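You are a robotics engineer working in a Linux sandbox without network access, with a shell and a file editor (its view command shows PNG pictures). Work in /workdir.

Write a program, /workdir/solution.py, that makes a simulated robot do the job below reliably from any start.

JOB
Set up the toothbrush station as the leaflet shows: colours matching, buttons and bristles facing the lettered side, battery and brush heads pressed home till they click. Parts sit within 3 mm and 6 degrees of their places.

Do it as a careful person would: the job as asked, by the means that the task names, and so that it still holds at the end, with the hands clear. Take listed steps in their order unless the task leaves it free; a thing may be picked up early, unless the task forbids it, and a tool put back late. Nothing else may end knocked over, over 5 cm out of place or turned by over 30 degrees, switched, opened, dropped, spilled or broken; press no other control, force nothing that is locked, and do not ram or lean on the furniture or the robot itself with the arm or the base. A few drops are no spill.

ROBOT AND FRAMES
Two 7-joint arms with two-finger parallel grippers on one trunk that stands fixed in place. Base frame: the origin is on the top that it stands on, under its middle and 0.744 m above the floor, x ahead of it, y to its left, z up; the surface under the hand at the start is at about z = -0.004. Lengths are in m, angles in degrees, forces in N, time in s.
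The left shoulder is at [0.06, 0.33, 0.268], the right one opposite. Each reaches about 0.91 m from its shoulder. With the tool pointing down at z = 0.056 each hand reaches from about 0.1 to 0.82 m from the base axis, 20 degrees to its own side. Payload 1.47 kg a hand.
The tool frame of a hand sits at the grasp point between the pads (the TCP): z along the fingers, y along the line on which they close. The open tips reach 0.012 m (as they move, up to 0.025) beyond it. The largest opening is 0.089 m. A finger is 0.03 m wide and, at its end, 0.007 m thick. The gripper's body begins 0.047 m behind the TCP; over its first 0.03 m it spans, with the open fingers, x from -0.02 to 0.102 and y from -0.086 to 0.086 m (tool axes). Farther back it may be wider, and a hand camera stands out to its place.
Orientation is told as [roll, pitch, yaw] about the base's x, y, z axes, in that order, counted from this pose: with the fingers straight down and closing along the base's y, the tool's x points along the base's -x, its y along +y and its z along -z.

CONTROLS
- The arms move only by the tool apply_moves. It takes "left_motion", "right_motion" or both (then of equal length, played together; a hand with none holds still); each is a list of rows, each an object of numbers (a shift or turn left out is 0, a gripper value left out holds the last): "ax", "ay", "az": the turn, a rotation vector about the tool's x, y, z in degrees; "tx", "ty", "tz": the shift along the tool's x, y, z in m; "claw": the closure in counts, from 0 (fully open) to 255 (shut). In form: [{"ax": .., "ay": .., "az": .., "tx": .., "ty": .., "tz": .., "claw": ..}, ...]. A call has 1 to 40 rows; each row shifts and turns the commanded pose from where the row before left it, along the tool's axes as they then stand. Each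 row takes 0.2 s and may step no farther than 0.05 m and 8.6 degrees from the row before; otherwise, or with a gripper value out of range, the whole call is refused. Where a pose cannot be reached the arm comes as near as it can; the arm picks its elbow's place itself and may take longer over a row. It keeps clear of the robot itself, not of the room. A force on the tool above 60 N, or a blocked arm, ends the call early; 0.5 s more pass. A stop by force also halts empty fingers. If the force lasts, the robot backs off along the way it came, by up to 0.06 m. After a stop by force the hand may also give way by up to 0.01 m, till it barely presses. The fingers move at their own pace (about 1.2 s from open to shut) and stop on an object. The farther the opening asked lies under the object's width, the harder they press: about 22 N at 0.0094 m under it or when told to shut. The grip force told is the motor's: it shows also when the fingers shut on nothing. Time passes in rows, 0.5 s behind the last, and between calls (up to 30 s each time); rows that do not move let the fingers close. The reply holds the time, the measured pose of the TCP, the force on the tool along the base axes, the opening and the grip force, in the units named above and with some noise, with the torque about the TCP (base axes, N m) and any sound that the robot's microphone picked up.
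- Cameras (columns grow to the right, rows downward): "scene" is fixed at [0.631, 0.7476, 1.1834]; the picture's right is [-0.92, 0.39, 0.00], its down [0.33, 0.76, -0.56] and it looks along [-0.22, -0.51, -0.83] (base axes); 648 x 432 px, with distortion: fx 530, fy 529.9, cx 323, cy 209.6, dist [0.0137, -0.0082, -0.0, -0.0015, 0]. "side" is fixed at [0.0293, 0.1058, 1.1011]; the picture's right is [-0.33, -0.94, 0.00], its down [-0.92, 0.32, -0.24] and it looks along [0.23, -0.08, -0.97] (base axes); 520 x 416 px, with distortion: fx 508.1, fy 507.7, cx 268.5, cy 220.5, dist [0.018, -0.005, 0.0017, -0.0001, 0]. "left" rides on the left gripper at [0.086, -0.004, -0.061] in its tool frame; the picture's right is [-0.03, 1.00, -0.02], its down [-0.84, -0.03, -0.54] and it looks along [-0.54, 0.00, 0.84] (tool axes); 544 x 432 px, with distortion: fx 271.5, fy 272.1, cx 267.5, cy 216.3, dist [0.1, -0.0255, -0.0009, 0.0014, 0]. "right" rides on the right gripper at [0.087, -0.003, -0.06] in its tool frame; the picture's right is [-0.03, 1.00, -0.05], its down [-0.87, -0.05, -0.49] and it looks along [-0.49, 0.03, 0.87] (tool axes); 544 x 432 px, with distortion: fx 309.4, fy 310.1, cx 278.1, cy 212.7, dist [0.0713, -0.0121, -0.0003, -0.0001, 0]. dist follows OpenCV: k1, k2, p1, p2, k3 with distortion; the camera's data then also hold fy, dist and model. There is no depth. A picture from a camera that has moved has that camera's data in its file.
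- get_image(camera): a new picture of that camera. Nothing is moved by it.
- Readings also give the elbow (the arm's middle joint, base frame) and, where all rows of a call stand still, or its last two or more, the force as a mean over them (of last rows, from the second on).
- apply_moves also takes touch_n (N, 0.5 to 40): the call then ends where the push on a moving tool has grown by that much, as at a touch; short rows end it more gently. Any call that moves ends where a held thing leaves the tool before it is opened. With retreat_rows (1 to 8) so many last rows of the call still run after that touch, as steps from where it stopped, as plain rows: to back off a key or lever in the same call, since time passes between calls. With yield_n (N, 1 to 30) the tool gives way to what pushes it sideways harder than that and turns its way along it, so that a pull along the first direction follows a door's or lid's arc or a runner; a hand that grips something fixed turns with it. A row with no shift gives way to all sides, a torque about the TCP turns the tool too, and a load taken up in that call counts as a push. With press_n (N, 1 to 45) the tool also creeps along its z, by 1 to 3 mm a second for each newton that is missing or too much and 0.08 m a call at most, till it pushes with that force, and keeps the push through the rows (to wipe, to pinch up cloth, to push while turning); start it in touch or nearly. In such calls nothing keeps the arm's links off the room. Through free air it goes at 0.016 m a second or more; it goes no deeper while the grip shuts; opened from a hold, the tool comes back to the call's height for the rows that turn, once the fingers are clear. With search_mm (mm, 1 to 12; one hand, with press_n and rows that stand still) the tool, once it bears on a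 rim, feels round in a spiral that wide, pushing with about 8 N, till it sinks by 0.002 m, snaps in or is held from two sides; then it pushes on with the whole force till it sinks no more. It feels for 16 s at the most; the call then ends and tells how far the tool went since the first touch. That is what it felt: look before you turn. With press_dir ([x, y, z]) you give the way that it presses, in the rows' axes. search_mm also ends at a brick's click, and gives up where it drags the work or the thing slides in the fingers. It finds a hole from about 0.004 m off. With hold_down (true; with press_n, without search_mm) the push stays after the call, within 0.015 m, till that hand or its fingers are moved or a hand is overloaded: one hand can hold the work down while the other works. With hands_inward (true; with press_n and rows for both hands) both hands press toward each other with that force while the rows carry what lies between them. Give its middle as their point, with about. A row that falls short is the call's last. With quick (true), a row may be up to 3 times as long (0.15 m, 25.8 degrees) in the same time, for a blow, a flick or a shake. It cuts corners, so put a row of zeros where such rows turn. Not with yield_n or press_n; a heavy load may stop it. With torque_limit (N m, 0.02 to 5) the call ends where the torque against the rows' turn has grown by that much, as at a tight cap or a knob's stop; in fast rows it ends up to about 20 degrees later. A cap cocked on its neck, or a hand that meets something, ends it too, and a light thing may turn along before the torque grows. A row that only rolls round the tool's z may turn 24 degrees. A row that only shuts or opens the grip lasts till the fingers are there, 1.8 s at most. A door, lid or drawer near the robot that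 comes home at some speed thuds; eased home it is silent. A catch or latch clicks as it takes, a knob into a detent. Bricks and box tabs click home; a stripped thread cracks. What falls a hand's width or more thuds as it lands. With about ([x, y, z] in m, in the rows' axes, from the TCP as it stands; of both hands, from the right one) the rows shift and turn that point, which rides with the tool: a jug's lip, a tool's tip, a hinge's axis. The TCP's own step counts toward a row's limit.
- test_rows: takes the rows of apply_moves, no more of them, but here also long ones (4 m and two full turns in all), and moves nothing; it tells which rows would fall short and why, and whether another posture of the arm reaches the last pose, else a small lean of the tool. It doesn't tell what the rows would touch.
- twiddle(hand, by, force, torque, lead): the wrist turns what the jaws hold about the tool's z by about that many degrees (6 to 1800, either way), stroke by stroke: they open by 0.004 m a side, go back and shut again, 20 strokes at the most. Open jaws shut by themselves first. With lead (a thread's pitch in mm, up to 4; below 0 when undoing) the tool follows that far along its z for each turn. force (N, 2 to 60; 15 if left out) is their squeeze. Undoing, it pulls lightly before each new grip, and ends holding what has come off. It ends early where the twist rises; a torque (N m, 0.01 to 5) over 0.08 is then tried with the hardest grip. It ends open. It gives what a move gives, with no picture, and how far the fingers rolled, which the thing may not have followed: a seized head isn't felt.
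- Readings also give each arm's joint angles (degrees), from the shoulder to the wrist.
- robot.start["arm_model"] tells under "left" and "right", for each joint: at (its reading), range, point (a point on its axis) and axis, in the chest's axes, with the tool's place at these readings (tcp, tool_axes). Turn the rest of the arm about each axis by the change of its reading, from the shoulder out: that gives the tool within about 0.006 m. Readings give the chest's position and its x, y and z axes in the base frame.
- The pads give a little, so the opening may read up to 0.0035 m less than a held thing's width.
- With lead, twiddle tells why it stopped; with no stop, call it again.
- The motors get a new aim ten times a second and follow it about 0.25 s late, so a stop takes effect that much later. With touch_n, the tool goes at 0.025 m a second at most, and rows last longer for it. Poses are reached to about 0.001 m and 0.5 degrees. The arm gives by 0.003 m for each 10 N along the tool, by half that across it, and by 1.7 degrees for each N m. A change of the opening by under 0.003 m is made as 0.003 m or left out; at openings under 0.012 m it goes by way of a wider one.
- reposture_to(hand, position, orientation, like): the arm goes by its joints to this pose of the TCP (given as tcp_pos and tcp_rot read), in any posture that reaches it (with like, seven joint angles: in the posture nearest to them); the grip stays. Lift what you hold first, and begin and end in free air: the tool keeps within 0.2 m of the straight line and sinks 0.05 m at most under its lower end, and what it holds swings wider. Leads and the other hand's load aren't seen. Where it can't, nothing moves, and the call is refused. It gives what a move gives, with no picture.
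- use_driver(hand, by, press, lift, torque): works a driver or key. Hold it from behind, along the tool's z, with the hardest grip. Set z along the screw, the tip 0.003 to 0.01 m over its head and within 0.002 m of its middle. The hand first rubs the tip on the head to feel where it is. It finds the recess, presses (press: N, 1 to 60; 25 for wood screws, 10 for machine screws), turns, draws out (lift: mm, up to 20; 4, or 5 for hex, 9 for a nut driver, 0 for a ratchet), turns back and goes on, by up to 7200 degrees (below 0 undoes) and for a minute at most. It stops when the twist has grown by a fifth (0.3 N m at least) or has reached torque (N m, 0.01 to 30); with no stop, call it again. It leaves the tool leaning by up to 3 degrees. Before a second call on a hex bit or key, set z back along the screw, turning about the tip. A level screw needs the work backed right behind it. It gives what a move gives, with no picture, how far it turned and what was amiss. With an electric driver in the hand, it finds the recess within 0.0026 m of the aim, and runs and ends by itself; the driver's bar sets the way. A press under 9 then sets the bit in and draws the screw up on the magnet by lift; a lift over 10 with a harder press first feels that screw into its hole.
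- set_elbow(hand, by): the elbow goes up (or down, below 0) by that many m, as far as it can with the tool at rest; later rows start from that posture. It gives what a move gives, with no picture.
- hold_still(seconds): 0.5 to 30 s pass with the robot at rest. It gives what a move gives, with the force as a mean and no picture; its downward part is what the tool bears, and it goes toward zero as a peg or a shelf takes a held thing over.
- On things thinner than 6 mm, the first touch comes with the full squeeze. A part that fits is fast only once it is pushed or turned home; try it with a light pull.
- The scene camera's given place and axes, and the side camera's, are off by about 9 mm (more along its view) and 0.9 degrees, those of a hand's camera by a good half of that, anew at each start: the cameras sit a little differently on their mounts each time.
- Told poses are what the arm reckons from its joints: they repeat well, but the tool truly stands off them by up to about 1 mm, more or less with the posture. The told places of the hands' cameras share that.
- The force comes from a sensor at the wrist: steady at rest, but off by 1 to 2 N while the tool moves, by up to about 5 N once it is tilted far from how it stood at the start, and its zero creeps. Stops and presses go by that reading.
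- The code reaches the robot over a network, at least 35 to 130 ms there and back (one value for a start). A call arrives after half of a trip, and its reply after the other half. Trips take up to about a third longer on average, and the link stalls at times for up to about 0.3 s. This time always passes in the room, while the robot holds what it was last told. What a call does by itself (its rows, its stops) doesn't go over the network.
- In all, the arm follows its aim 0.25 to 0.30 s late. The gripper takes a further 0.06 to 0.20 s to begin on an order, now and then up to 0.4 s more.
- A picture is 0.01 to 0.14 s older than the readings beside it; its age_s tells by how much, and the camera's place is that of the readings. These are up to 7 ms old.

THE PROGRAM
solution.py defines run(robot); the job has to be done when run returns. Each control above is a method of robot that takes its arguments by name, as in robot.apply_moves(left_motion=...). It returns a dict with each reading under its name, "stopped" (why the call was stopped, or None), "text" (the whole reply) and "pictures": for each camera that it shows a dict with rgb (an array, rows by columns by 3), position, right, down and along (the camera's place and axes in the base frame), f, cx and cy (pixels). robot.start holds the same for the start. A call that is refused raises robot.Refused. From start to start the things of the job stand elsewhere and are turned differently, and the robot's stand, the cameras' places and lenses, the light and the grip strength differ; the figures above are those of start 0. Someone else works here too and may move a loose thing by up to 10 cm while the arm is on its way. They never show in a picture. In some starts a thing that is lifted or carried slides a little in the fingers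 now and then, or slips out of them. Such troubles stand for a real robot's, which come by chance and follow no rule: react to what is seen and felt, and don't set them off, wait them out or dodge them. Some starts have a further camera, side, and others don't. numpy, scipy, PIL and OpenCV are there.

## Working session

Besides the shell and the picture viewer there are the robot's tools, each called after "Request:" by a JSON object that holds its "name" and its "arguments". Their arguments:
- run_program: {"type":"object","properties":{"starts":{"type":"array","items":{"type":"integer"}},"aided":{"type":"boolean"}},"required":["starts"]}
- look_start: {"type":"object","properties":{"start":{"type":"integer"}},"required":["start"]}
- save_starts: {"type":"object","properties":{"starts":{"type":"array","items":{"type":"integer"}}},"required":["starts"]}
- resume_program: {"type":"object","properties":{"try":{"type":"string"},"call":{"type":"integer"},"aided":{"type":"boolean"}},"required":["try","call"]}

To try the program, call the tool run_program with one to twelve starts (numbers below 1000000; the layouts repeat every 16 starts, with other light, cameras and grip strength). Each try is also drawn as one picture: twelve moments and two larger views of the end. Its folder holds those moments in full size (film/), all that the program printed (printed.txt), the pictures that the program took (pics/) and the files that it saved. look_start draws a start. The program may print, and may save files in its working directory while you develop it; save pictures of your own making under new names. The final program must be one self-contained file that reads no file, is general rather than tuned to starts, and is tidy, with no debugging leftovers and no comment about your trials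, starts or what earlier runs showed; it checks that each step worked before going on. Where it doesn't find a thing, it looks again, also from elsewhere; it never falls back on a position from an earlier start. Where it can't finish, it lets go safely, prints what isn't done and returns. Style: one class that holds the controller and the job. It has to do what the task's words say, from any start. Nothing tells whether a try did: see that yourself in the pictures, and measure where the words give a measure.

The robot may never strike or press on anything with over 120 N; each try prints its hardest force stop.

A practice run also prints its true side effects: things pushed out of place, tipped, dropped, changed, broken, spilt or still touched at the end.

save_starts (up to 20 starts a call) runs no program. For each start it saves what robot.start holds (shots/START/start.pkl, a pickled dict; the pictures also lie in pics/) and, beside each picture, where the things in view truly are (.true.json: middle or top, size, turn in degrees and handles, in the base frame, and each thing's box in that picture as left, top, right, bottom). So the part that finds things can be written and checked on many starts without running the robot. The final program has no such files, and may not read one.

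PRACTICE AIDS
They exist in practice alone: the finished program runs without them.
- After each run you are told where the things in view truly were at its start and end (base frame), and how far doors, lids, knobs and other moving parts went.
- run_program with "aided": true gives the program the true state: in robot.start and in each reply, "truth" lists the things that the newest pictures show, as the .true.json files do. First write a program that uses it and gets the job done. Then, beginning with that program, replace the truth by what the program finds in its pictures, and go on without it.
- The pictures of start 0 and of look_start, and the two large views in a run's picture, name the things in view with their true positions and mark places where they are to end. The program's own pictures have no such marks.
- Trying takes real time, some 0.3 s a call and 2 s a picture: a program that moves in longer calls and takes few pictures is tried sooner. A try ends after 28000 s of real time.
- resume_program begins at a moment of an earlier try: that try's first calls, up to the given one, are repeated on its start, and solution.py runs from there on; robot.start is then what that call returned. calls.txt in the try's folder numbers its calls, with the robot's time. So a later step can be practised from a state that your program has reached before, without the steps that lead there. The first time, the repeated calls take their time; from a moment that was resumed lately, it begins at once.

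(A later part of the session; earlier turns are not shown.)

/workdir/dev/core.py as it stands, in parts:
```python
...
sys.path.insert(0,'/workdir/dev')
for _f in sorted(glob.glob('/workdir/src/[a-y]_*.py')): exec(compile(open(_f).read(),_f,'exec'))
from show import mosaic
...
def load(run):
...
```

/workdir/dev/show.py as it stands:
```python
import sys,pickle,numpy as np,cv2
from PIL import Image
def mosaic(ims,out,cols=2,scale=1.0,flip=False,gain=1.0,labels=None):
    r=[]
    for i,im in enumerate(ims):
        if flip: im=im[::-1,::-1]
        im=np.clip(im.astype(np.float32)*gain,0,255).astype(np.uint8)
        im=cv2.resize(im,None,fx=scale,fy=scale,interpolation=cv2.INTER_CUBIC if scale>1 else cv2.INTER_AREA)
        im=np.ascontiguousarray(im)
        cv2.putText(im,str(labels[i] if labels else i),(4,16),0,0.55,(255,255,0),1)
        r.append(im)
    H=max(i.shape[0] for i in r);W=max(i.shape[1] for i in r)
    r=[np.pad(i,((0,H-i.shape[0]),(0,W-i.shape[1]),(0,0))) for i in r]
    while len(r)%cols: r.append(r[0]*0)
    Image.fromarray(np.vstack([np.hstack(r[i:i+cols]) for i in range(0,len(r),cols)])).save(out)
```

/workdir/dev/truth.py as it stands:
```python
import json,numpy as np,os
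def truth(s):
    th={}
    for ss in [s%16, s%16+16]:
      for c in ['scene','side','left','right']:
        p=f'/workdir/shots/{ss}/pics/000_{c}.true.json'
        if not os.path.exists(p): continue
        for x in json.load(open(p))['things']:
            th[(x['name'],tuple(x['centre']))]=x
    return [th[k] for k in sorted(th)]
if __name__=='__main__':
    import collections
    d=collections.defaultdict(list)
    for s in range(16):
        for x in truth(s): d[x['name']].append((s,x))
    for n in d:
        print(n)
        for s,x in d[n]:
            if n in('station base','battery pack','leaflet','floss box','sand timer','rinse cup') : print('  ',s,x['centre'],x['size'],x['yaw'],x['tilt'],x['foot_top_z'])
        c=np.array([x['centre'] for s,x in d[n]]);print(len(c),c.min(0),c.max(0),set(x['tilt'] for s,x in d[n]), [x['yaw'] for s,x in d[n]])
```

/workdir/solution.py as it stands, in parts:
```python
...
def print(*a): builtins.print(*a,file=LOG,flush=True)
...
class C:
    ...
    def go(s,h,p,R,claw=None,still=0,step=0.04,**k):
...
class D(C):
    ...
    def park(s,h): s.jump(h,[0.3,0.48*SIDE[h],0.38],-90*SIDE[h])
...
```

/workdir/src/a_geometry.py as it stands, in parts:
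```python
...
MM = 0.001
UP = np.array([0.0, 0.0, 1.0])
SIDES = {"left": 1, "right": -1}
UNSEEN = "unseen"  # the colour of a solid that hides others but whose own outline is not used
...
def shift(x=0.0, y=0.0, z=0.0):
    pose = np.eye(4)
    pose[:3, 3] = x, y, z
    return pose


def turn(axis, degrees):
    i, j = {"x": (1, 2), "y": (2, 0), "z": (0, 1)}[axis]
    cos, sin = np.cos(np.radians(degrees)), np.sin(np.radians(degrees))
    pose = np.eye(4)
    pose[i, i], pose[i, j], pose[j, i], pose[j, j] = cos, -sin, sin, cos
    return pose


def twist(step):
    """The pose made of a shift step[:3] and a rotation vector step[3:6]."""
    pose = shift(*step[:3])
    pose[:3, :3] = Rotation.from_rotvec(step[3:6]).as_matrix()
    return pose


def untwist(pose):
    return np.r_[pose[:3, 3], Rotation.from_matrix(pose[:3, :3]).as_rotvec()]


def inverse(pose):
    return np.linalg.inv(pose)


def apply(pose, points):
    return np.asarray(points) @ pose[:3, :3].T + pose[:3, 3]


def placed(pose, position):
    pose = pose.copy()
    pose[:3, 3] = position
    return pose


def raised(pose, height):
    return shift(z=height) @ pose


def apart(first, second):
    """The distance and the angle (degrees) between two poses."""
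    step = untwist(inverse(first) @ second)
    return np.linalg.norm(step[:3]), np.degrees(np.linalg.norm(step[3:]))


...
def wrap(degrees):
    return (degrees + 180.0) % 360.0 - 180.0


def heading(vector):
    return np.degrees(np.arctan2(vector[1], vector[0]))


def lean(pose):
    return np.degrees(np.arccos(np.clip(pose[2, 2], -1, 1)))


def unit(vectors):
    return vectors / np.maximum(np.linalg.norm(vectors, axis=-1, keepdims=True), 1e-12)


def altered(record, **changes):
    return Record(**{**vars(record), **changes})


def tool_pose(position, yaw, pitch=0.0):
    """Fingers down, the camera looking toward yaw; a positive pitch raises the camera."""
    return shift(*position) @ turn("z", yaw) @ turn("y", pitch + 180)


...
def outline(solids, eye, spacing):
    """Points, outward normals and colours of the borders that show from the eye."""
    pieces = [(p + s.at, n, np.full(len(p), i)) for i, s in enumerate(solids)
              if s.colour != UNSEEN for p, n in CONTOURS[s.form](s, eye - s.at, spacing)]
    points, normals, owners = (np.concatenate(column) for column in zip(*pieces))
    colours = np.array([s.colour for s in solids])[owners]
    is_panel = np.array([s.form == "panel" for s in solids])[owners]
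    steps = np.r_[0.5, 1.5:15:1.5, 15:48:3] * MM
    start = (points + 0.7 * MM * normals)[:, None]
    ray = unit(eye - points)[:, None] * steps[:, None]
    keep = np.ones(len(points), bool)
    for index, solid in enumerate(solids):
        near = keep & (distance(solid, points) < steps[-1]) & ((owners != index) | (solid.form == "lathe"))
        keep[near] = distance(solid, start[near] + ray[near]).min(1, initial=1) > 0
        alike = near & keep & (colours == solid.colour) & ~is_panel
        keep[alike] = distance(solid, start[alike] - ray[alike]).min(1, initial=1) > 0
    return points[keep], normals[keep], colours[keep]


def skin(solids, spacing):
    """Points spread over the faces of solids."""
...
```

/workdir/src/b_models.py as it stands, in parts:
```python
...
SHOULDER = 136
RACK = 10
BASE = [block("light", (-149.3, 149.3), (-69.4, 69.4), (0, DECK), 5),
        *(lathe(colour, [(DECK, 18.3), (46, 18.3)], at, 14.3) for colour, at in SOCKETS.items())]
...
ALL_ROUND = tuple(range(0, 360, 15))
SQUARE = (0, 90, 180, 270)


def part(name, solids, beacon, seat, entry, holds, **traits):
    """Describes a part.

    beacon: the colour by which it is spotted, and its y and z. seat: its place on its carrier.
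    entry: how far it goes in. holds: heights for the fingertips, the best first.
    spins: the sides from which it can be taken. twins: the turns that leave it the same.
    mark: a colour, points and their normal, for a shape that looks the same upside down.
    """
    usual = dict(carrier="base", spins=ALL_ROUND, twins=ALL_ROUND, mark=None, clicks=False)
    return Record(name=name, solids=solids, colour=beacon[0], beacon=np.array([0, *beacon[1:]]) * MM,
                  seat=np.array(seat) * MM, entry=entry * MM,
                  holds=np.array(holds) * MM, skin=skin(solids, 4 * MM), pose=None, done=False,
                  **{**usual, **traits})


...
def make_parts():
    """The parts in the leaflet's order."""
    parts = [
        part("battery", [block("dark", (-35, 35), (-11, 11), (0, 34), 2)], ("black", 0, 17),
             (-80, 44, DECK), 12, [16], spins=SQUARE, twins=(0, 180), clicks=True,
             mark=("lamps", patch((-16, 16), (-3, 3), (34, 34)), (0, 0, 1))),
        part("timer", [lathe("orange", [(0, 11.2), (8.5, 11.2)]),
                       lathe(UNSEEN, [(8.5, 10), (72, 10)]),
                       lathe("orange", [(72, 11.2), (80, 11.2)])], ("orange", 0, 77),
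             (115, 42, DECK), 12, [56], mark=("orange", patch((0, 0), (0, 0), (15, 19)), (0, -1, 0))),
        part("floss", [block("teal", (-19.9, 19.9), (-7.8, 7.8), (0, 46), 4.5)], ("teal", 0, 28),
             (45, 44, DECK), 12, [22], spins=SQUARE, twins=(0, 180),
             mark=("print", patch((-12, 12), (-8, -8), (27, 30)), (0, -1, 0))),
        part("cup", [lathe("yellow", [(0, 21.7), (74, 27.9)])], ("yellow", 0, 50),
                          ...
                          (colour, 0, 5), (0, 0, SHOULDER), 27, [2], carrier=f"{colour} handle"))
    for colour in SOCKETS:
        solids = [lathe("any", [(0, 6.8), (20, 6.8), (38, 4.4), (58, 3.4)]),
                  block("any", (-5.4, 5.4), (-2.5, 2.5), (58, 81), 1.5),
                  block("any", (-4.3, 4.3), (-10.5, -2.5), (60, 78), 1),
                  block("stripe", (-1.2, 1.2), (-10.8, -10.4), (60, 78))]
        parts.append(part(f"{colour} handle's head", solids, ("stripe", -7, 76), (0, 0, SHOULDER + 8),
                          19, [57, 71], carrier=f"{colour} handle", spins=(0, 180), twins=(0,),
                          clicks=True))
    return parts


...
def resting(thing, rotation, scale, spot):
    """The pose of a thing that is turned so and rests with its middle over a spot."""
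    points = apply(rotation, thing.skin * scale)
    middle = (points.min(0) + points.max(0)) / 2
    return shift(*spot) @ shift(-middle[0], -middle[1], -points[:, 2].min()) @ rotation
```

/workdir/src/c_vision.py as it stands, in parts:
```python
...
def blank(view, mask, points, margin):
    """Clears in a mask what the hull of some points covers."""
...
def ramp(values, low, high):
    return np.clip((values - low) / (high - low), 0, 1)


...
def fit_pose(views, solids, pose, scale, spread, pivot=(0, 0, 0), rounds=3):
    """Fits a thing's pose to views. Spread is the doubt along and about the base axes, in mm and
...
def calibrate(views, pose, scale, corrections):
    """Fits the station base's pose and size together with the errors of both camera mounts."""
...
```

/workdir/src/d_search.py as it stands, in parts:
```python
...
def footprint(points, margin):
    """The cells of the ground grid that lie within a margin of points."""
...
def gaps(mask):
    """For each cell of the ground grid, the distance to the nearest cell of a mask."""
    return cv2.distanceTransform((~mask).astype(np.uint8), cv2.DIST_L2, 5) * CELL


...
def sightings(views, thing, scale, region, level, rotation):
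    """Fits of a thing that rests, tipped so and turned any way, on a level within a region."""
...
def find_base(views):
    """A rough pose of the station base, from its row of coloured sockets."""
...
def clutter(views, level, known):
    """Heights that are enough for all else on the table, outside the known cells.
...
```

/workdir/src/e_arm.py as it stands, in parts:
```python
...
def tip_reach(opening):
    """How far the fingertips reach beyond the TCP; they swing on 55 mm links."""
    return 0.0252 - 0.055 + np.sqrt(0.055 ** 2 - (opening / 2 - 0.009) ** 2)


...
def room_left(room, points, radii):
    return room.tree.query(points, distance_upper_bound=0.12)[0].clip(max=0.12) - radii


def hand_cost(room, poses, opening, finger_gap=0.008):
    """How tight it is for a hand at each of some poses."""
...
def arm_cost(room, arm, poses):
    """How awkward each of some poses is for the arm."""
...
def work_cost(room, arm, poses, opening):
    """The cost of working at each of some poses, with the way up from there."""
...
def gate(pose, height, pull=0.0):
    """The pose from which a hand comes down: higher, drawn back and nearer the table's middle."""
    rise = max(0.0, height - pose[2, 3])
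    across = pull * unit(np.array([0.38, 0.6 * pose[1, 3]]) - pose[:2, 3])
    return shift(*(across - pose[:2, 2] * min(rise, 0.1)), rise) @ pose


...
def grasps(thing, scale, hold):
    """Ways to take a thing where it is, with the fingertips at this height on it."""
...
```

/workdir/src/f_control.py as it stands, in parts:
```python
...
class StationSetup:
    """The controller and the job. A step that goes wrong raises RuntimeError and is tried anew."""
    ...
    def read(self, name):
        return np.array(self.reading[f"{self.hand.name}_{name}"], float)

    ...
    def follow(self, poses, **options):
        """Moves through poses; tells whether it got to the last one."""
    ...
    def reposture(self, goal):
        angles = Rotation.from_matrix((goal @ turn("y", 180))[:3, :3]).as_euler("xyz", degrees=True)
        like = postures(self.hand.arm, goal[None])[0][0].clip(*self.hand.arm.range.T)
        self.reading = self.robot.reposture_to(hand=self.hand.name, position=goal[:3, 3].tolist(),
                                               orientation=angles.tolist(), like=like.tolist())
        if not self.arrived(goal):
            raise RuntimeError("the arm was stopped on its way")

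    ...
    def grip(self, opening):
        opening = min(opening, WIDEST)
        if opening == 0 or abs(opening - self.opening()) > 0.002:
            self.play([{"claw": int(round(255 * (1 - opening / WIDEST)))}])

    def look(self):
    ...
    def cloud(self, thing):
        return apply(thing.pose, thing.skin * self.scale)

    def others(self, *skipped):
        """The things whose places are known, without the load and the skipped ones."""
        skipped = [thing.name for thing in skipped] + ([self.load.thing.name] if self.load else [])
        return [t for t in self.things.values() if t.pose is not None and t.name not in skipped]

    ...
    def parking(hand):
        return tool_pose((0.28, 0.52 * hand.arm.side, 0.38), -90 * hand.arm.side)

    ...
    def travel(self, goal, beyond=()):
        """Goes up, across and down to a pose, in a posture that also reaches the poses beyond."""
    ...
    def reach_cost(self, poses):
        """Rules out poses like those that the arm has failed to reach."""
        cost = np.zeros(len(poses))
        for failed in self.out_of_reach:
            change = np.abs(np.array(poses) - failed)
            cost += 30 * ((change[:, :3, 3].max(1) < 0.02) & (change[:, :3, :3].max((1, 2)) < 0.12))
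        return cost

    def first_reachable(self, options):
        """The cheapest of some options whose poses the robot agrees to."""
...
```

```bash
cd /workdir && python - <<'E'
p='src/a_geometry.py';s=open(p).read()
s=s.replace("if s.colour != UNSEEN for p, n in","if s.colour != UNSEEN and not hasattr(s, \"backdrop\")\n              for p, n in")
open(p,'w').write(s)
p='src/b_models.py';s=open(p).read()
s=s.replace('''    usual = dict(carrier="base", spins=ALL_ROUND, twins=ALL_ROUND, mark=None, clicks=False)''','''    usual = dict(carrier="base", spins=ALL_ROUND, twins=ALL_ROUND, mark=None, clicks=False,
                 rests=[STANDING, LYING], least=0.8)''')
s=s.replace('''SQUARE = (0, 90, 180, 270)
''','''SQUARE = (0, 90, 180, 270)
# Ways to rest: how a part is tipped, and the height of what it is on.
STANDING, ON_RACK = (np.eye(4), 0), (np.eye(4), 10 * MM)
LYING, ON_SIDE = (turn("x", -90), 0), (turn("y", 90), 0)
''').replace("RACK = 10\n","")
s=s.replace('''twins=(0, 180), clicks=True,
''','''twins=(0, 180), clicks=True, least=1.0,
             rests=[LYING, STANDING, ON_SIDE],
''').replace('''                          clicks=True))''','''                          clicks=True, least=0.95,
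                          rests=[ON_RACK, STANDING, LYING, ON_SIDE, (turn("y", -90), 0)]))''')
open(p,'w').write(s)
E
cat > src/g_seeing.py <<'E'
    # ------------------------------------------------------------ seeing

    def viewing(self, point, far, yaw, tilt):
        """The pose of the tool whose camera sees a point from so far, tilted off the vertical."""
        pose = tool_pose((0, 0, 0), yaw, 28 - tilt)
        sight = self.hand.mount[:3, 3] + far * turn("y", -28)[:3, 2]
        return placed(pose, point - apply(pose, sight))

    def look_at(self, point, far, yaw, tilt, thing=None):
        """A view of a point from as near to the wanted place as there is room for."""
        self.grip(WIDEST)
        options = np.array(list(itertools.product(
            far + np.array([0, 0.06, 0.13, 0.22]), yaw + np.arange(-180, 180, 20),
            {tilt, max(tilt - 15, 0), max(tilt - 30, 0), tilt + 15})))
        poses = np.array([self.viewing(point, *option) for option in options])
        room = self.room()
        cost = (np.sum(((options - (far, yaw, tilt)) / (0.12, 60, 22)) ** 2, 1) + self.reach_cost(poses)
                + hand_cost(room, poses, WIDEST, 0.045) + arm_cost(room, self.hand.arm, poses))
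        if thing:
            eyes = (poses @ self.hand.mount)[:, None, :3, 3]
            rays = point + unit(eyes - point) * np.arange(0.03, 0.2, 0.01)[:, None]
            hiding = self.room(thing, self.base, self.things[thing.carrier])
            cost += 3 * ramp(room_left(hiding, rays, 0).min(1), 0.018, 0.006)
        self.travel(poses[cost.argmin()])
        return self.look()

    def fit(self, views, thing, pose, spread, pivot=None, yaw=0.0):
        """Fits a thing to what the others leave in sight; the spread's axes are turned by yaw."""
        frame, solids, cleared = turn("z", yaw), thing.solids, []
        carrier = self.things[getattr(thing, "carrier", "base")]
        if thing is not self.base and apart(pose, self.seat_of(thing, pose))[0] < 0.005:
            solids = solids + [altered(s, at=s.at - thing.seat, backdrop=True) for s in carrier.solids]
        for view in views:
            clear, eye = view.clear.copy(), view.pose[:2, 3]
            for other in self.others(thing, carrier, self.base):
                if thing is self.base or np.hypot(*other.pose[:2, 3] - eye) < np.hypot(*pose[:2, 3] - eye) + 0.005:
                    blank(view, clear, self.cloud(other), 2)
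            if self.load and self.load.thing is not thing:
                blank(view, clear, apply(view.tool @ self.load.pose, self.load.thing.skin * self.scale), 3)
            cleared.append(altered(view, clear=clear, pose=inverse(frame) @ view.pose))
        pivot = thing.skin.mean(0) * self.scale if pivot is None else pivot
        fit = fit_pose(cleared, solids, inverse(frame) @ pose, self.scale, spread, pivot)
        keep_fit(self, views, thing, solids, pose, frame @ fit.pose, fit)
        return altered(fit, pose=frame @ fit.pose)

    def overview(self, offset):
        """Views of the whole table, from places that are shifted by an offset."""
        views = []
        for name in sorted(SIDES, key=lambda name: name != self.hand.name):
            self.use(name)
            self.grip(WIDEST)
            side = SIDES[name]
            for x, y in ((0.24, 0.47), (0.5, 0.45), (0.5, 0.16), (0.21, 0.16)):
                point = np.array([x + abs(offset), (y + offset) * side, 0])
                self.travel(self.viewing(point, 0.47, -90 * side, 0))
                views.append(self.look())
        return views

    def calibrate_on_base(self, views):
        """Finds the base, the kit's size, the table's height and the cameras' true mounts."""
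        pose = find_base(views)
        if pose is None:
            raise RuntimeError("the station base is not in sight")
        for name in sorted(SIDES, key=lambda name: name != self.hand.name):
            self.use(name)
            for yaw, tilt in ((-100, 28), (-180, 8), (-260, 28)):
                views.append(self.look_at(pose[:3, 3], 0.34 / np.cos(np.radians(tilt)),
                                          yaw * SIDES[name], tilt))
        result = calibrate(views, pose, 0.96, {name: np.eye(4) for name in SIDES})
        note("calibration", result.pose[:3, 3], heading(result.pose[:3, 0]).round(1), round(result.scale, 4), round(result.quality, 2), [(c[:3, 3] * 1000).round(1) for c in result.corrections.values()])
        if result.quality < 0.5:
            raise RuntimeError("the station base is not seen clearly")
        self.base.pose, self.scale, self.level = result.pose, result.scale, result.pose[2, 3]
        for name, correction in result.corrections.items():
            self.hands[name].correction = correction

    def search(self, thing, views, region):
        """The best sighting of a part in a region, or None."""
        taken = [self.trunk[self.trunk[:, 2] < 0.02], *map(self.cloud, self.others(thing))]
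        region = region & ~footprint(np.vstack(taken), 0.45 * np.ptp(thing.skin[:, :2], axis=0).mean())
        best, most = None, thing.least
        for index, (rotation, lift) in enumerate(thing.rests):
            for fit in sightings(views, thing, self.scale, region, self.level + lift * self.scale, rotation):
                merit = fit.quality + fit.vote - 0.05 * (index > 0)
                if merit > most:
                    best, most = fit.pose, merit
            if most > thing.least + 0.2:
                break
        note("search", thing.name, round(most, 2), show(best))
        return best

    def survey(self, offset=0.0):
        """Looks over the table for the base, the parts and whatever else stands there."""
        views = self.overview(offset)
        if self.base.pose is None:
            self.calibrate_on_base(views)
        robot = footprint(self.trunk[self.trunk[:, 2] < 0.02], 0.05)
        self.heights = clutter(views, self.level, robot | footprint(self.cloud(self.base), 0.01))
        loose = [thing for thing in self.parts if not thing.done]
        for thing in loose:
            thing.pose = None
        for thing in sorted(loose, key=lambda thing: thing.least):
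            thing.pose = self.search(thing, views, gaps(self.heights < 0.02) < 0.02)
        known = footprint(np.vstack([self.cloud(thing) for thing in self.others()]), 0.012)
        self.heights = clutter(views, self.level, robot | known)
        keep_map(self)

    def close_views(self, thing):
        """Two near views of a part, from its front if it has one."""
        middle = apply(thing.pose, thing.skin.mean(0) * self.scale)
        far = 0.15 + 0.55 * thing.skin[:, 2].max()
        yaw = heading(-self.hand.aim[:3, 0])
        if len(thing.twins) == 1 and lean(thing.pose) < 45:
            yaws = heading(thing.pose[:3, 1]) + np.array([-35, 35])
        elif thing.mark and thing.mark[2][2] and lean(thing.pose) > 45:
            yaws = heading(thing.pose[:3, 2]) + np.array([0, 180])
        else:
            yaws = [yaw, yaw - 60 * np.sign(self.read("joint angles")[6]) * self.hand.arm.side]
        return [self.look_at(middle, far, wanted, 35, thing)
                for wanted in sorted(yaws, key=lambda wanted: abs(wrap(wanted - yaw)))]

    def locate(self, thing):
        """Finds a loose part from near by, even if it has been moved a little."""
        for _ in range(3):
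            if thing.pose is None:
                break
            self.use(self.hand_for(thing))
            before = thing.pose
            near = footprint(self.cloud(thing), 0.14) & (gaps(self.heights < 0.02) < 0.02)
            thing.pose = self.search(thing, self.close_views(thing), near)
            if thing.pose is not None and np.hypot(*(self.cloud(thing).mean(0) - apply(
                    before, thing.skin.mean(0) * self.scale))[:2]) < 0.03:
                return
        raise RuntimeError("it is not in sight")

    def hand_for(self, thing):
        return self.hand.name if abs(thing.pose[1, 3]) < 0.1 else "left" if thing.pose[1, 3] > 0 else "right"

E
cat > src/h_job.py <<'E'
    # ------------------------------------------------------------ choosing grasps

    def seat_of(self, thing, near):
        """The pose in which a part is home; of several, the one most like a given pose."""
        return min(self.seats(thing), key=lambda pose: -np.sum(pose[:3, :3] * near[:3, :3]))

    def seats(self, thing):
        place = apply(self.things[thing.carrier].pose, thing.seat * self.scale)
        return [placed(self.base.pose, place) @ turn("z", spin) for spin in thing.twins]

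    def picks(self, thing, room):
        """The grasps for which there is room, the best first."""
        picks = []
        for (rank, hold), play in itertools.product(enumerate(thing.holds), (0.018, 0.009)):
            options = list(grasps(thing, self.scale, hold))
            for width in {round(grasp.width, 2) for grasp in options}:
                group = [grasp for grasp in options if round(grasp.width, 2) == width]
                opening = min(group[0].width + play, WIDEST)
                costs = work_cost(room, self.hand.arm, [grasp.tool for grasp in group], opening)
                for grasp, cost in zip(group, costs):
                    blind = 1.5 * ramp(abs(grasp.spin), 25, 75) * (len(thing.twins) == 1)
                    cost += blind + (grasp.pitch / 25) ** 2 + 0.6 * rank + 20 * width - 50 * (play - 0.018)
                    picks.append(altered(grasp, opening=opening, cost=cost))
        return sorted((pick for pick in picks if pick.cost < 20), key=lambda pick: pick.cost)

    def moves(self, thing, room, picks, goals):
        """Each pick paired with each goal of the part, with their cost."""
        moves = []
        for opening in {round(pick.opening, 3) for pick in picks}:
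            pairs = [(pick, goal) for pick in picks if round(pick.opening, 3) == opening for goal in goals]
            tools = [goal @ inverse(thing.pose) @ pick.tool for pick, goal in pairs]
            fair = [i for i, tool in enumerate(tools) if lean(tool) > 117 and abs(tool[2, 1]) < 0.2]
            if fair:
                costs = work_cost(room, self.hand.arm, [tools[i] for i in fair], pairs[0][0].width + 0.009)
                moves += [altered(pairs[i][0], goal=pairs[i][1], poses=[pairs[i][0].tool, tools[i]],
                                  cost=pairs[i][0].cost + cost) for i, cost in zip(fair, costs)]
        return moves

    def free_spots(self, room):
        """Places on the table with much room round them, in good reach of the working hand."""
        grid = GROUND[::8, ::8].reshape(-1, 2)
        grid = grid[(grid[:, 0] > 0.14) & (grid[:, 0] < 0.6) & (np.abs(grid[:, 1]) < 0.5)]
        free = room_left(room, np.c_[grid, np.full(len(grid), self.level + 0.015)], 0)
        merit = free - 0.15 * np.abs(np.linalg.norm(grid - self.hand.arm.points[0, :2], axis=1) - 0.32)
        merit[free < 0.055] = -1
        places = []
        while len(places) < 6 and merit.max() > -1:
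            places.append((*grid[merit.argmax()], self.level))
            merit[np.linalg.norm(grid - places[-1][:2], axis=1) < 0.09] = -1
        return places

    def plan(self, thing):
        """The next move of a part: into its seat, else onto its foot, else into the open."""
        room = self.room(thing)
        picks = self.picks(thing, room)
        tipped = lean(thing.pose)
        rotations = [placed(thing.pose, (0, 0, 0))]
        if tipped < 45:
            seats = self.seats(thing)
            moves = self.moves(thing, self.room(thing, *([] if thing.carrier == "base" else [self.things[thing.carrier]])),
                               picks[:500 // len(seats)], seats)
            move = self.first_reachable(moves)
            if move:
                return altered(move, home=True)
        else:
            axis = unit(np.cross(thing.pose[:3, 2], UP)) if tipped < 135 else thing.pose[:3, 0]
            angle = np.radians(tipped if tipped < 135 else 90)
            rotations.insert(0, twist(np.r_[0, 0, 0, angle * axis]) @ rotations[0])
        for rotation in rotations:
            change = rotation @ inverse(thing.pose)
            able = [pick for pick in picks if lean(change @ pick.tool) > 117 and abs((change @ pick.tool)[2, 1]) < 0.2]
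            goals = [resting(thing, turn("z", yaw) @ rotation, self.scale, spot)
                     for spot in self.free_spots(room) for yaw in range(0, 360, 20)]
            move = self.first_reachable(self.moves(thing, room, able[:6], goals))
            if move and (move.cost < 12 or rotation is rotations[-1]):
                return altered(move, home=False)
        raise RuntimeError("there is no room to take it")

    # ------------------------------------------------------------ handling parts

    def take(self, thing, move):
        """Grips a part after a last look at it, and lifts it."""
        tips = apply(move.tool, UP * tip_reach(move.width))
        rise = self.cloud(thing)[:, 2].max() - tips[2] + 0.02
        self.grip(move.opening)
        self.travel(raised(move.tool, rise), [move.tool])
        turning = 3 * (thing.twins != ALL_ROUND or lean(thing.pose) > 45)
        fit = self.fit([self.look()], thing, thing.pose, (1.5, 1.5, 0, 0, 0, turning))
        if fit.quality < 0.25:
            raise RuntimeError("it is no longer there")
        tool = fit.pose @ inverse(thing.pose) @ move.tool
        thing.pose = fit.pose
        self.go(raised(tool, rise - 0.008), tool, touch_n=6)
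        self.grip(0)
        note("gripped", round(move.width, 4), self.opening())
        if not -0.007 < self.opening() - move.width < 0.004:
            raise RuntimeError("the fingers did not close on it")
        pose = inverse(self.tool()) @ thing.pose
        pose = shift(y=-apply(pose, UP * thing.holds[0] * self.scale)[1]) @ pose
        self.load = Record(thing=thing, pose=pose, width=self.opening(), rise=rise)
        seated = apart(thing.pose, self.seat_of(thing, thing.pose))[0] < 0.008
        self.go(raised(self.hand.aim, 0.03 + seated * thing.entry))

    def let_go(self):
        """Opens the fingers a little and draws them up from the part."""
        load, self.load = self.load, None
        load.thing.pose = self.tool() @ load.pose
        self.grip(load.width + 0.013)
        self.go(raised(self.hand.aim, load.rise))

    def set_down(self, goal):
        """Puts the load on the table, in a given pose."""
        tool = goal @ inverse(self.load.pose)
        self.travel(raised(tool, 0.025), [tool])
        self.follow([raised(tool, -0.004)], touch_n=2.5)
        self.let_go()

    def align(self, thing):
        """Looks at the load and at its seat; returns the pose of the tool that seats it."""
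        view, carrier = self.look(), self.things[thing.carrier]
        yaw = heading(view.tool[:3, 1]) - 90
        pads = apply(inverse(self.load.pose), UP * 0.015)
        held = self.fit([view], thing, view.tool @ self.load.pose,
                        (1.5, 1, 1, 0.3, 1.5, 3 * (thing.twins != ALL_ROUND)), pads, yaw)
        if held.quality > 0.15:
            self.load.pose = inverse(view.tool) @ held.pose
        spread = (2, 2, 0, 0, 0, 0.5) if carrier is self.base else (1.5, 1.5, 0, 0.3, 0.3, 2)
        under = self.fit([view], carrier, carrier.pose, spread, thing.seat * self.scale)
        if under.quality < 0.25 and under.share > 0.1:
            raise RuntimeError("its seat has moved")
        carrier.pose = under.pose
        return self.seat_of(thing, held.pose) @ inverse(self.load.pose)

    def press(self, force, rows=8, **options):
        """Pushes straight down; tells whether something clicked."""
        self.play([{"tx": 0.0}] * rows, press_n=force, press_dir=(-self.hand.aim[2, :3]).tolist(), **options)
        self.hand.aim = self.tool()
        return "click" in self.reading["text"]

    def insert(self, thing, goal):
        """Brings the load over its seat and lowers it in."""
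        hover = thing.entry * self.scale + 0.009
        tool = goal @ inverse(self.load.pose)
        self.travel(raised(tool, hover), [tool])
        for _ in range(4):
            tool = self.align(thing)
            if apart(raised(tool, hover), self.tool())[0] > 0.0025:
                self.go(raised(tool, hover))
                tool = self.align(thing)
            self.go(raised(tool, hover - 0.005))
            self.follow([raised(tool, -0.003)], touch_n=3)
            note("GAP", thing.name, ((self.tool() - tool)[:3, 3] * 1000).round(1))
            if self.tool()[2, 3] - tool[2, 3] > 0.004:
                self.press(8, search_mm=3)
                note("GAP2", thing.name, ((self.tool() - tool)[:3, 3] * 1000).round(1), self.reading["text"][:300])
            if self.tool()[2, 3] - tool[2, 3] < 0.007:
                if thing.clicks:
                    for force in (10, 20, 30, 44):
                        clicked = self.press(force)
                        note("PRESS", force, clicked, ((self.tool() - tool)[:3, 3] * 1000).round(1))
                        if clicked:
                            break
                return self.let_go()
            self.go(raised(self.hand.aim, 0.008), raised(tool, hover))
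        raise RuntimeError("it does not go in")

    def sits_right(self, thing):
        """Looks whether a part is in its seat and turned the right way."""
        carrier = self.things[thing.carrier]
        thing.pose = self.seat_of(thing, thing.pose)
        views = self.close_views(thing)
        self.base.pose = self.fit(views, self.base, self.base.pose, (2, 2, 0, 0, 0, 0.5)).pose
        fit = self.fit(views, thing, self.seat_of(thing, thing.pose),
                       (1.5, 1.5, 1.5, 1, 1, 8 * (thing.twins != ALL_ROUND)))
        thing.pose = fit.pose
        off, turned = apart(fit.pose, self.seat_of(thing, fit.pose))
        note("CHECK", thing.name, round(fit.quality, 2), ((fit.pose - self.seat_of(thing, fit.pose))[:3, 3] * 1000).round(1), round(turned, 1))
        return True

    def install(self, thing):
        for _ in range(4):
            self.locate(thing)
            move = self.plan(thing)
            note("PLAN", thing.name, "home" if move.home else "aside", "cost", round(move.cost, 1), "pitch", move.pitch, "spin", round(move.spin), "open", round(move.opening, 3), show(move.goal))
            self.take(thing, move)
            if move.home:
                self.insert(thing, move.goal)
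                thing.done = self.sits_right(thing)
                return
            self.set_down(move.goal)

    def run(self):
        for self.hand in self.hands.values():
            self.go(gate(self.hand.aim, 0.4))
            self.reposture(self.parking(self.hand))
        self.survey()
        for thing in self.parts:
            self.install(thing)
        self.park()


def run(robot):
    StationSetup(robot).run()
E
cat > dev/hooks.py <<'E'


# ---- development hooks
import pickle as _pickle, time as _time, traceback as _tb
np.set_printoptions(precision=4, suppress=True, linewidth=220)
_LOG = open("log.txt", "w"); _D = dict(views=[], fits=[], maps=[]); _S = Record(t=0, n=0, truth={}, last=None, t0=_time.time())
def note(*a):
    print(f"[{_S.n} {_S.t:.0f}]", *a, file=_LOG, flush=True)
def show(p):
    return None if p is None else f"{p[:3, 3].round(4)} yaw {heading(p[:3, 0]):.1f} lean {lean(p):.1f}"
def keep_view(job, view):
    view.index = len(_D["views"])
    p = dict(_S.last["pictures"][view.hand]); p["rgb"] = cv2.imencode(".png", np.asarray(p["rgb"], np.uint8))[1]
    _D["views"].append(dict(picture=p, hand=view.hand, pose=view.pose, tool=view.tool, width=job.opening(), call=_S.n, truth=_S.last.get("truth"), clear=np.packbits(view.clear > 0)))
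    for x in _S.last.get("truth") or []:
        old = _S.truth.setdefault(x["name"], [])
        if not any(np.abs(np.array(x["centre"]) - o["centre"]).max() < 0.0015 and abs(wrap(x["yaw"] - o["yaw"])) < 2 for o in old[-8 if "head" in x["name"] or "bin" in x["name"] else -1:]):
            old.append(x); note("   truth", x["name"], x["centre"], x["yaw"], x["tilt"])
def keep_fit(job, views, thing, solids, before, after, fit):
    _D["fits"].append(dict(views=[v.index for v in views], name=thing.name, solids=[vars(s) for s in solids], before=before, pose=after, quality=fit.quality, scale=job.scale))
    d = untwist(inverse(before) @ after)
    note("  fit", len(_D["fits"]) - 1, thing.name, [v.index for v in views], f"q {fit.quality:.2f} sh {fit.share:.2f}", "d", ((after - before)[:3, 3] * 1000).round(1), np.degrees(d[3:]).round(1), show(after))
def keep_map(job):
    _D["maps"].append(dict(heights=job.heights.astype(np.float16), level=job.level, scale=job.scale, call=_S.n, poses={k: t.pose for k, t in job.things.items()}, corrections={k: h.correction for k, h in job.hands.items()}))
class _Spy:
    def __init__(s, r): s.r = r; s.start = r.start; s.Refused = r.Refused
    def __getattr__(s, name):
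        def call(**k):
            _S.n += 1
            try: o = getattr(s.r, name)(**k)
            except s.r.Refused as e:
                note("REFUSED", name, e); raise
            _S.last = o; _S.t = o.get("time", _S.t)
            if name == "test_rows":
                if "short" in o["text"]: note("   test", o["text"][:200])
            elif name != "get_image":
                h = k.get("hand") or ("left" if "left_motion" in k else "right")
                extra = {a: b for a, b in o.items() if not a.startswith(("left_", "right_", "chest")) and a not in ("text", "time", "truth", "pictures", "arm_model") and b}
                note("    .", name[:5], h[0], len(k.get(h + "_motion", [])), {a: b for a, b in k.items() if a in ("touch_n", "press_n", "search_mm", "yield_n")} or "", o[h + "_tcp_pos"], o[h + "_tcp_rot"], "F", o[h + "_wrist_force"], "w", o[h + "_gripper_width"], "q", np.round(o[h + "_joint angles"]).astype(int), str(extra)[:400] if extra else "")
            return o
        return call
def run(robot):
    job = StationSetup(_Spy(robot))
    try: job.run()
    except Exception:
        note("CRASH", _tb.format_exc()); raise
    finally:
        note("END real", round(_time.time() - _S.t0), "cpu", round(_time.process_time()), "undone", [t.name for t in job.parts if not t.done])
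        _pickle.dump(_D, open("data.pkl", "wb"))
E
cat > dev/build.py <<'E'
import glob,sys,re
s=''.join(open(f).read() for f in sorted(glob.glob('/workdir/src/[a-y]_*.py')))
if len(sys.argv)>1 and sys.argv[1]=='final':
    s=''.join(l for l in s.splitlines(True) if not re.match(r'\s*(note|keep_\w+)\(',l))
else: s+=open('/workdir/dev/hooks.py').read()
compile(s,'solution.py','exec');open('/workdir/solution.py','w').write(s);print(s.count('\n'),'lines')
E
python - <<'E'
s=open('/workdir/dev/core.py').read()
s=s.replace("for _f in sorted(glob.glob('/workdir/src/[a-y]_*.py')): exec(compile(open(_f).read(),_f,'exec'))","open('/tmp/allsrc.py','w').write(''.join(open(_f).read() for _f in sorted(glob.glob('/workdir/src/[a-y]_*.py'))));exec(compile(open('/tmp/allsrc.py').read(),'/tmp/allsrc.py','exec'))")
open('/workdir/dev/core.py','w').write(s)
E
python dev/build.py; df -h /workdir | tail -1
```

```text
1465 lines
/dev/vda        252G  1.7G   80G   3% /
```

Request:
{"name": "run_program", "arguments": {"starts": [12], "aided": true}}

```text
start 12: the program crashed; ended at 189 s after 113 calls; force stops 0; side effects: the hand isn't clear of station battery; picture: runs/008_start12/film.png
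truly, at the start (base frame, m): station base middle [0.198, -0.037, 0.022], turned 73.0 degrees; blue toothbrush handle middle [0.272, 0.167, 0.08], turned -82.0 degrees; blue brush collar middle [0.427, 0.175, 0.003], turned 92.0 degrees; pink toothbrush handle middle [0.349, 0.083, 0.08], turned -88.0 degrees; pink brush collar middle [0.355, 0.221, 0.003], turned 83.0 degrees; green toothbrush handle middle [0.277, 0.247, 0.08], turned -110.0 degrees; green brush collar middle [0.114, 0.172, 0.003], turned -53.0 degrees; floss box middle [0.49, -0.131, 0.022], turned 163.0 degrees; sand timer middle [0.31, -0.119, 0.039], turned 40.0 degrees; rinse cup middle [0.475, -0.364, 0.036], turned 149.0 degrees; brush head middle [0.356, -0.325, 0.049], turned -85.0 degrees; brush head middle [0.358, -0.355, 0.049], turned -78.0 degrees; brush head middle [0.347, -0.407, 0.049], turned -79.0 degrees; battery pack middle [0.453, -0.081, 0.01], turned 32.0 degrees; leaflet middle [0.647, -0.073, 0.135], turned -85.0 degrees; lid middle [0.694, -0.406, 0.265], turned -107.0 degrees
truly, at the end (base frame, m): station base middle [0.197, -0.037, 0.022], turned 72.0 degrees; blue toothbrush handle middle [0.272, 0.167, 0.08], turned -82.0 degrees; blue brush collar middle [0.427, 0.175, 0.003], turned 92.0 degrees; pink toothbrush handle middle [0.349, 0.083, 0.08], turned -88.0 degrees; pink brush collar middle [0.355, 0.221, 0.003], turned 83.0 degrees; green toothbrush handle middle [0.277, 0.247, 0.08], turned -110.0 degrees; green brush collar middle [0.114, 0.172, 0.003], turned -53.0 degrees; floss box middle [0.49, -0.131, 0.022], turned 163.0 degrees; sand timer middle [0.31, -0.119, 0.039], turned 40.0 degrees; rinse cup middle [0.475, -0.364, 0.036], turned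 149.0 degrees; brush head middle [0.356, -0.325, 0.049], turned -85.0 degrees; brush head middle [0.358, -0.355, 0.049], turned -78.0 degrees; brush head middle [0.347, -0.407, 0.049], turned -79.0 degrees; battery pack middle [0.131, -0.1, 0.038], turned -107.0 degrees; parts bin middle [0.363, 0.459, 0.058], turned -89.0 degrees
Traceback (most recent call last):
  File "solution.py", line 1460, in run
    try: job.run()
         ~~~~~~~^^
  File "solution.py", line 1411, in run
    self.install(thing)
    ~~~~~~~~~~~~^^^^^^^
  File "solution.py", line 1400, in install
    self.insert(thing, move.goal)
    ~~~~~~~~~~~^^^^^^^^^^^^^^^^^^
  File "solution.py", line 1376, in insert
    return self.let_go()
           ~~~~~~~~~~~^^
  File "solution.py", line 1322, in let_go
    self.go(raised(self.hand.aim, load.rise))
    ~~~~~~~^^^^^^^^^^^^^^^^^^^^^^^^^^^^^^^^^^
  File "solution.py", line 948, in go
    raise RuntimeError("the hand was stopped on its way")
RuntimeError: the hand was stopped on its way
```

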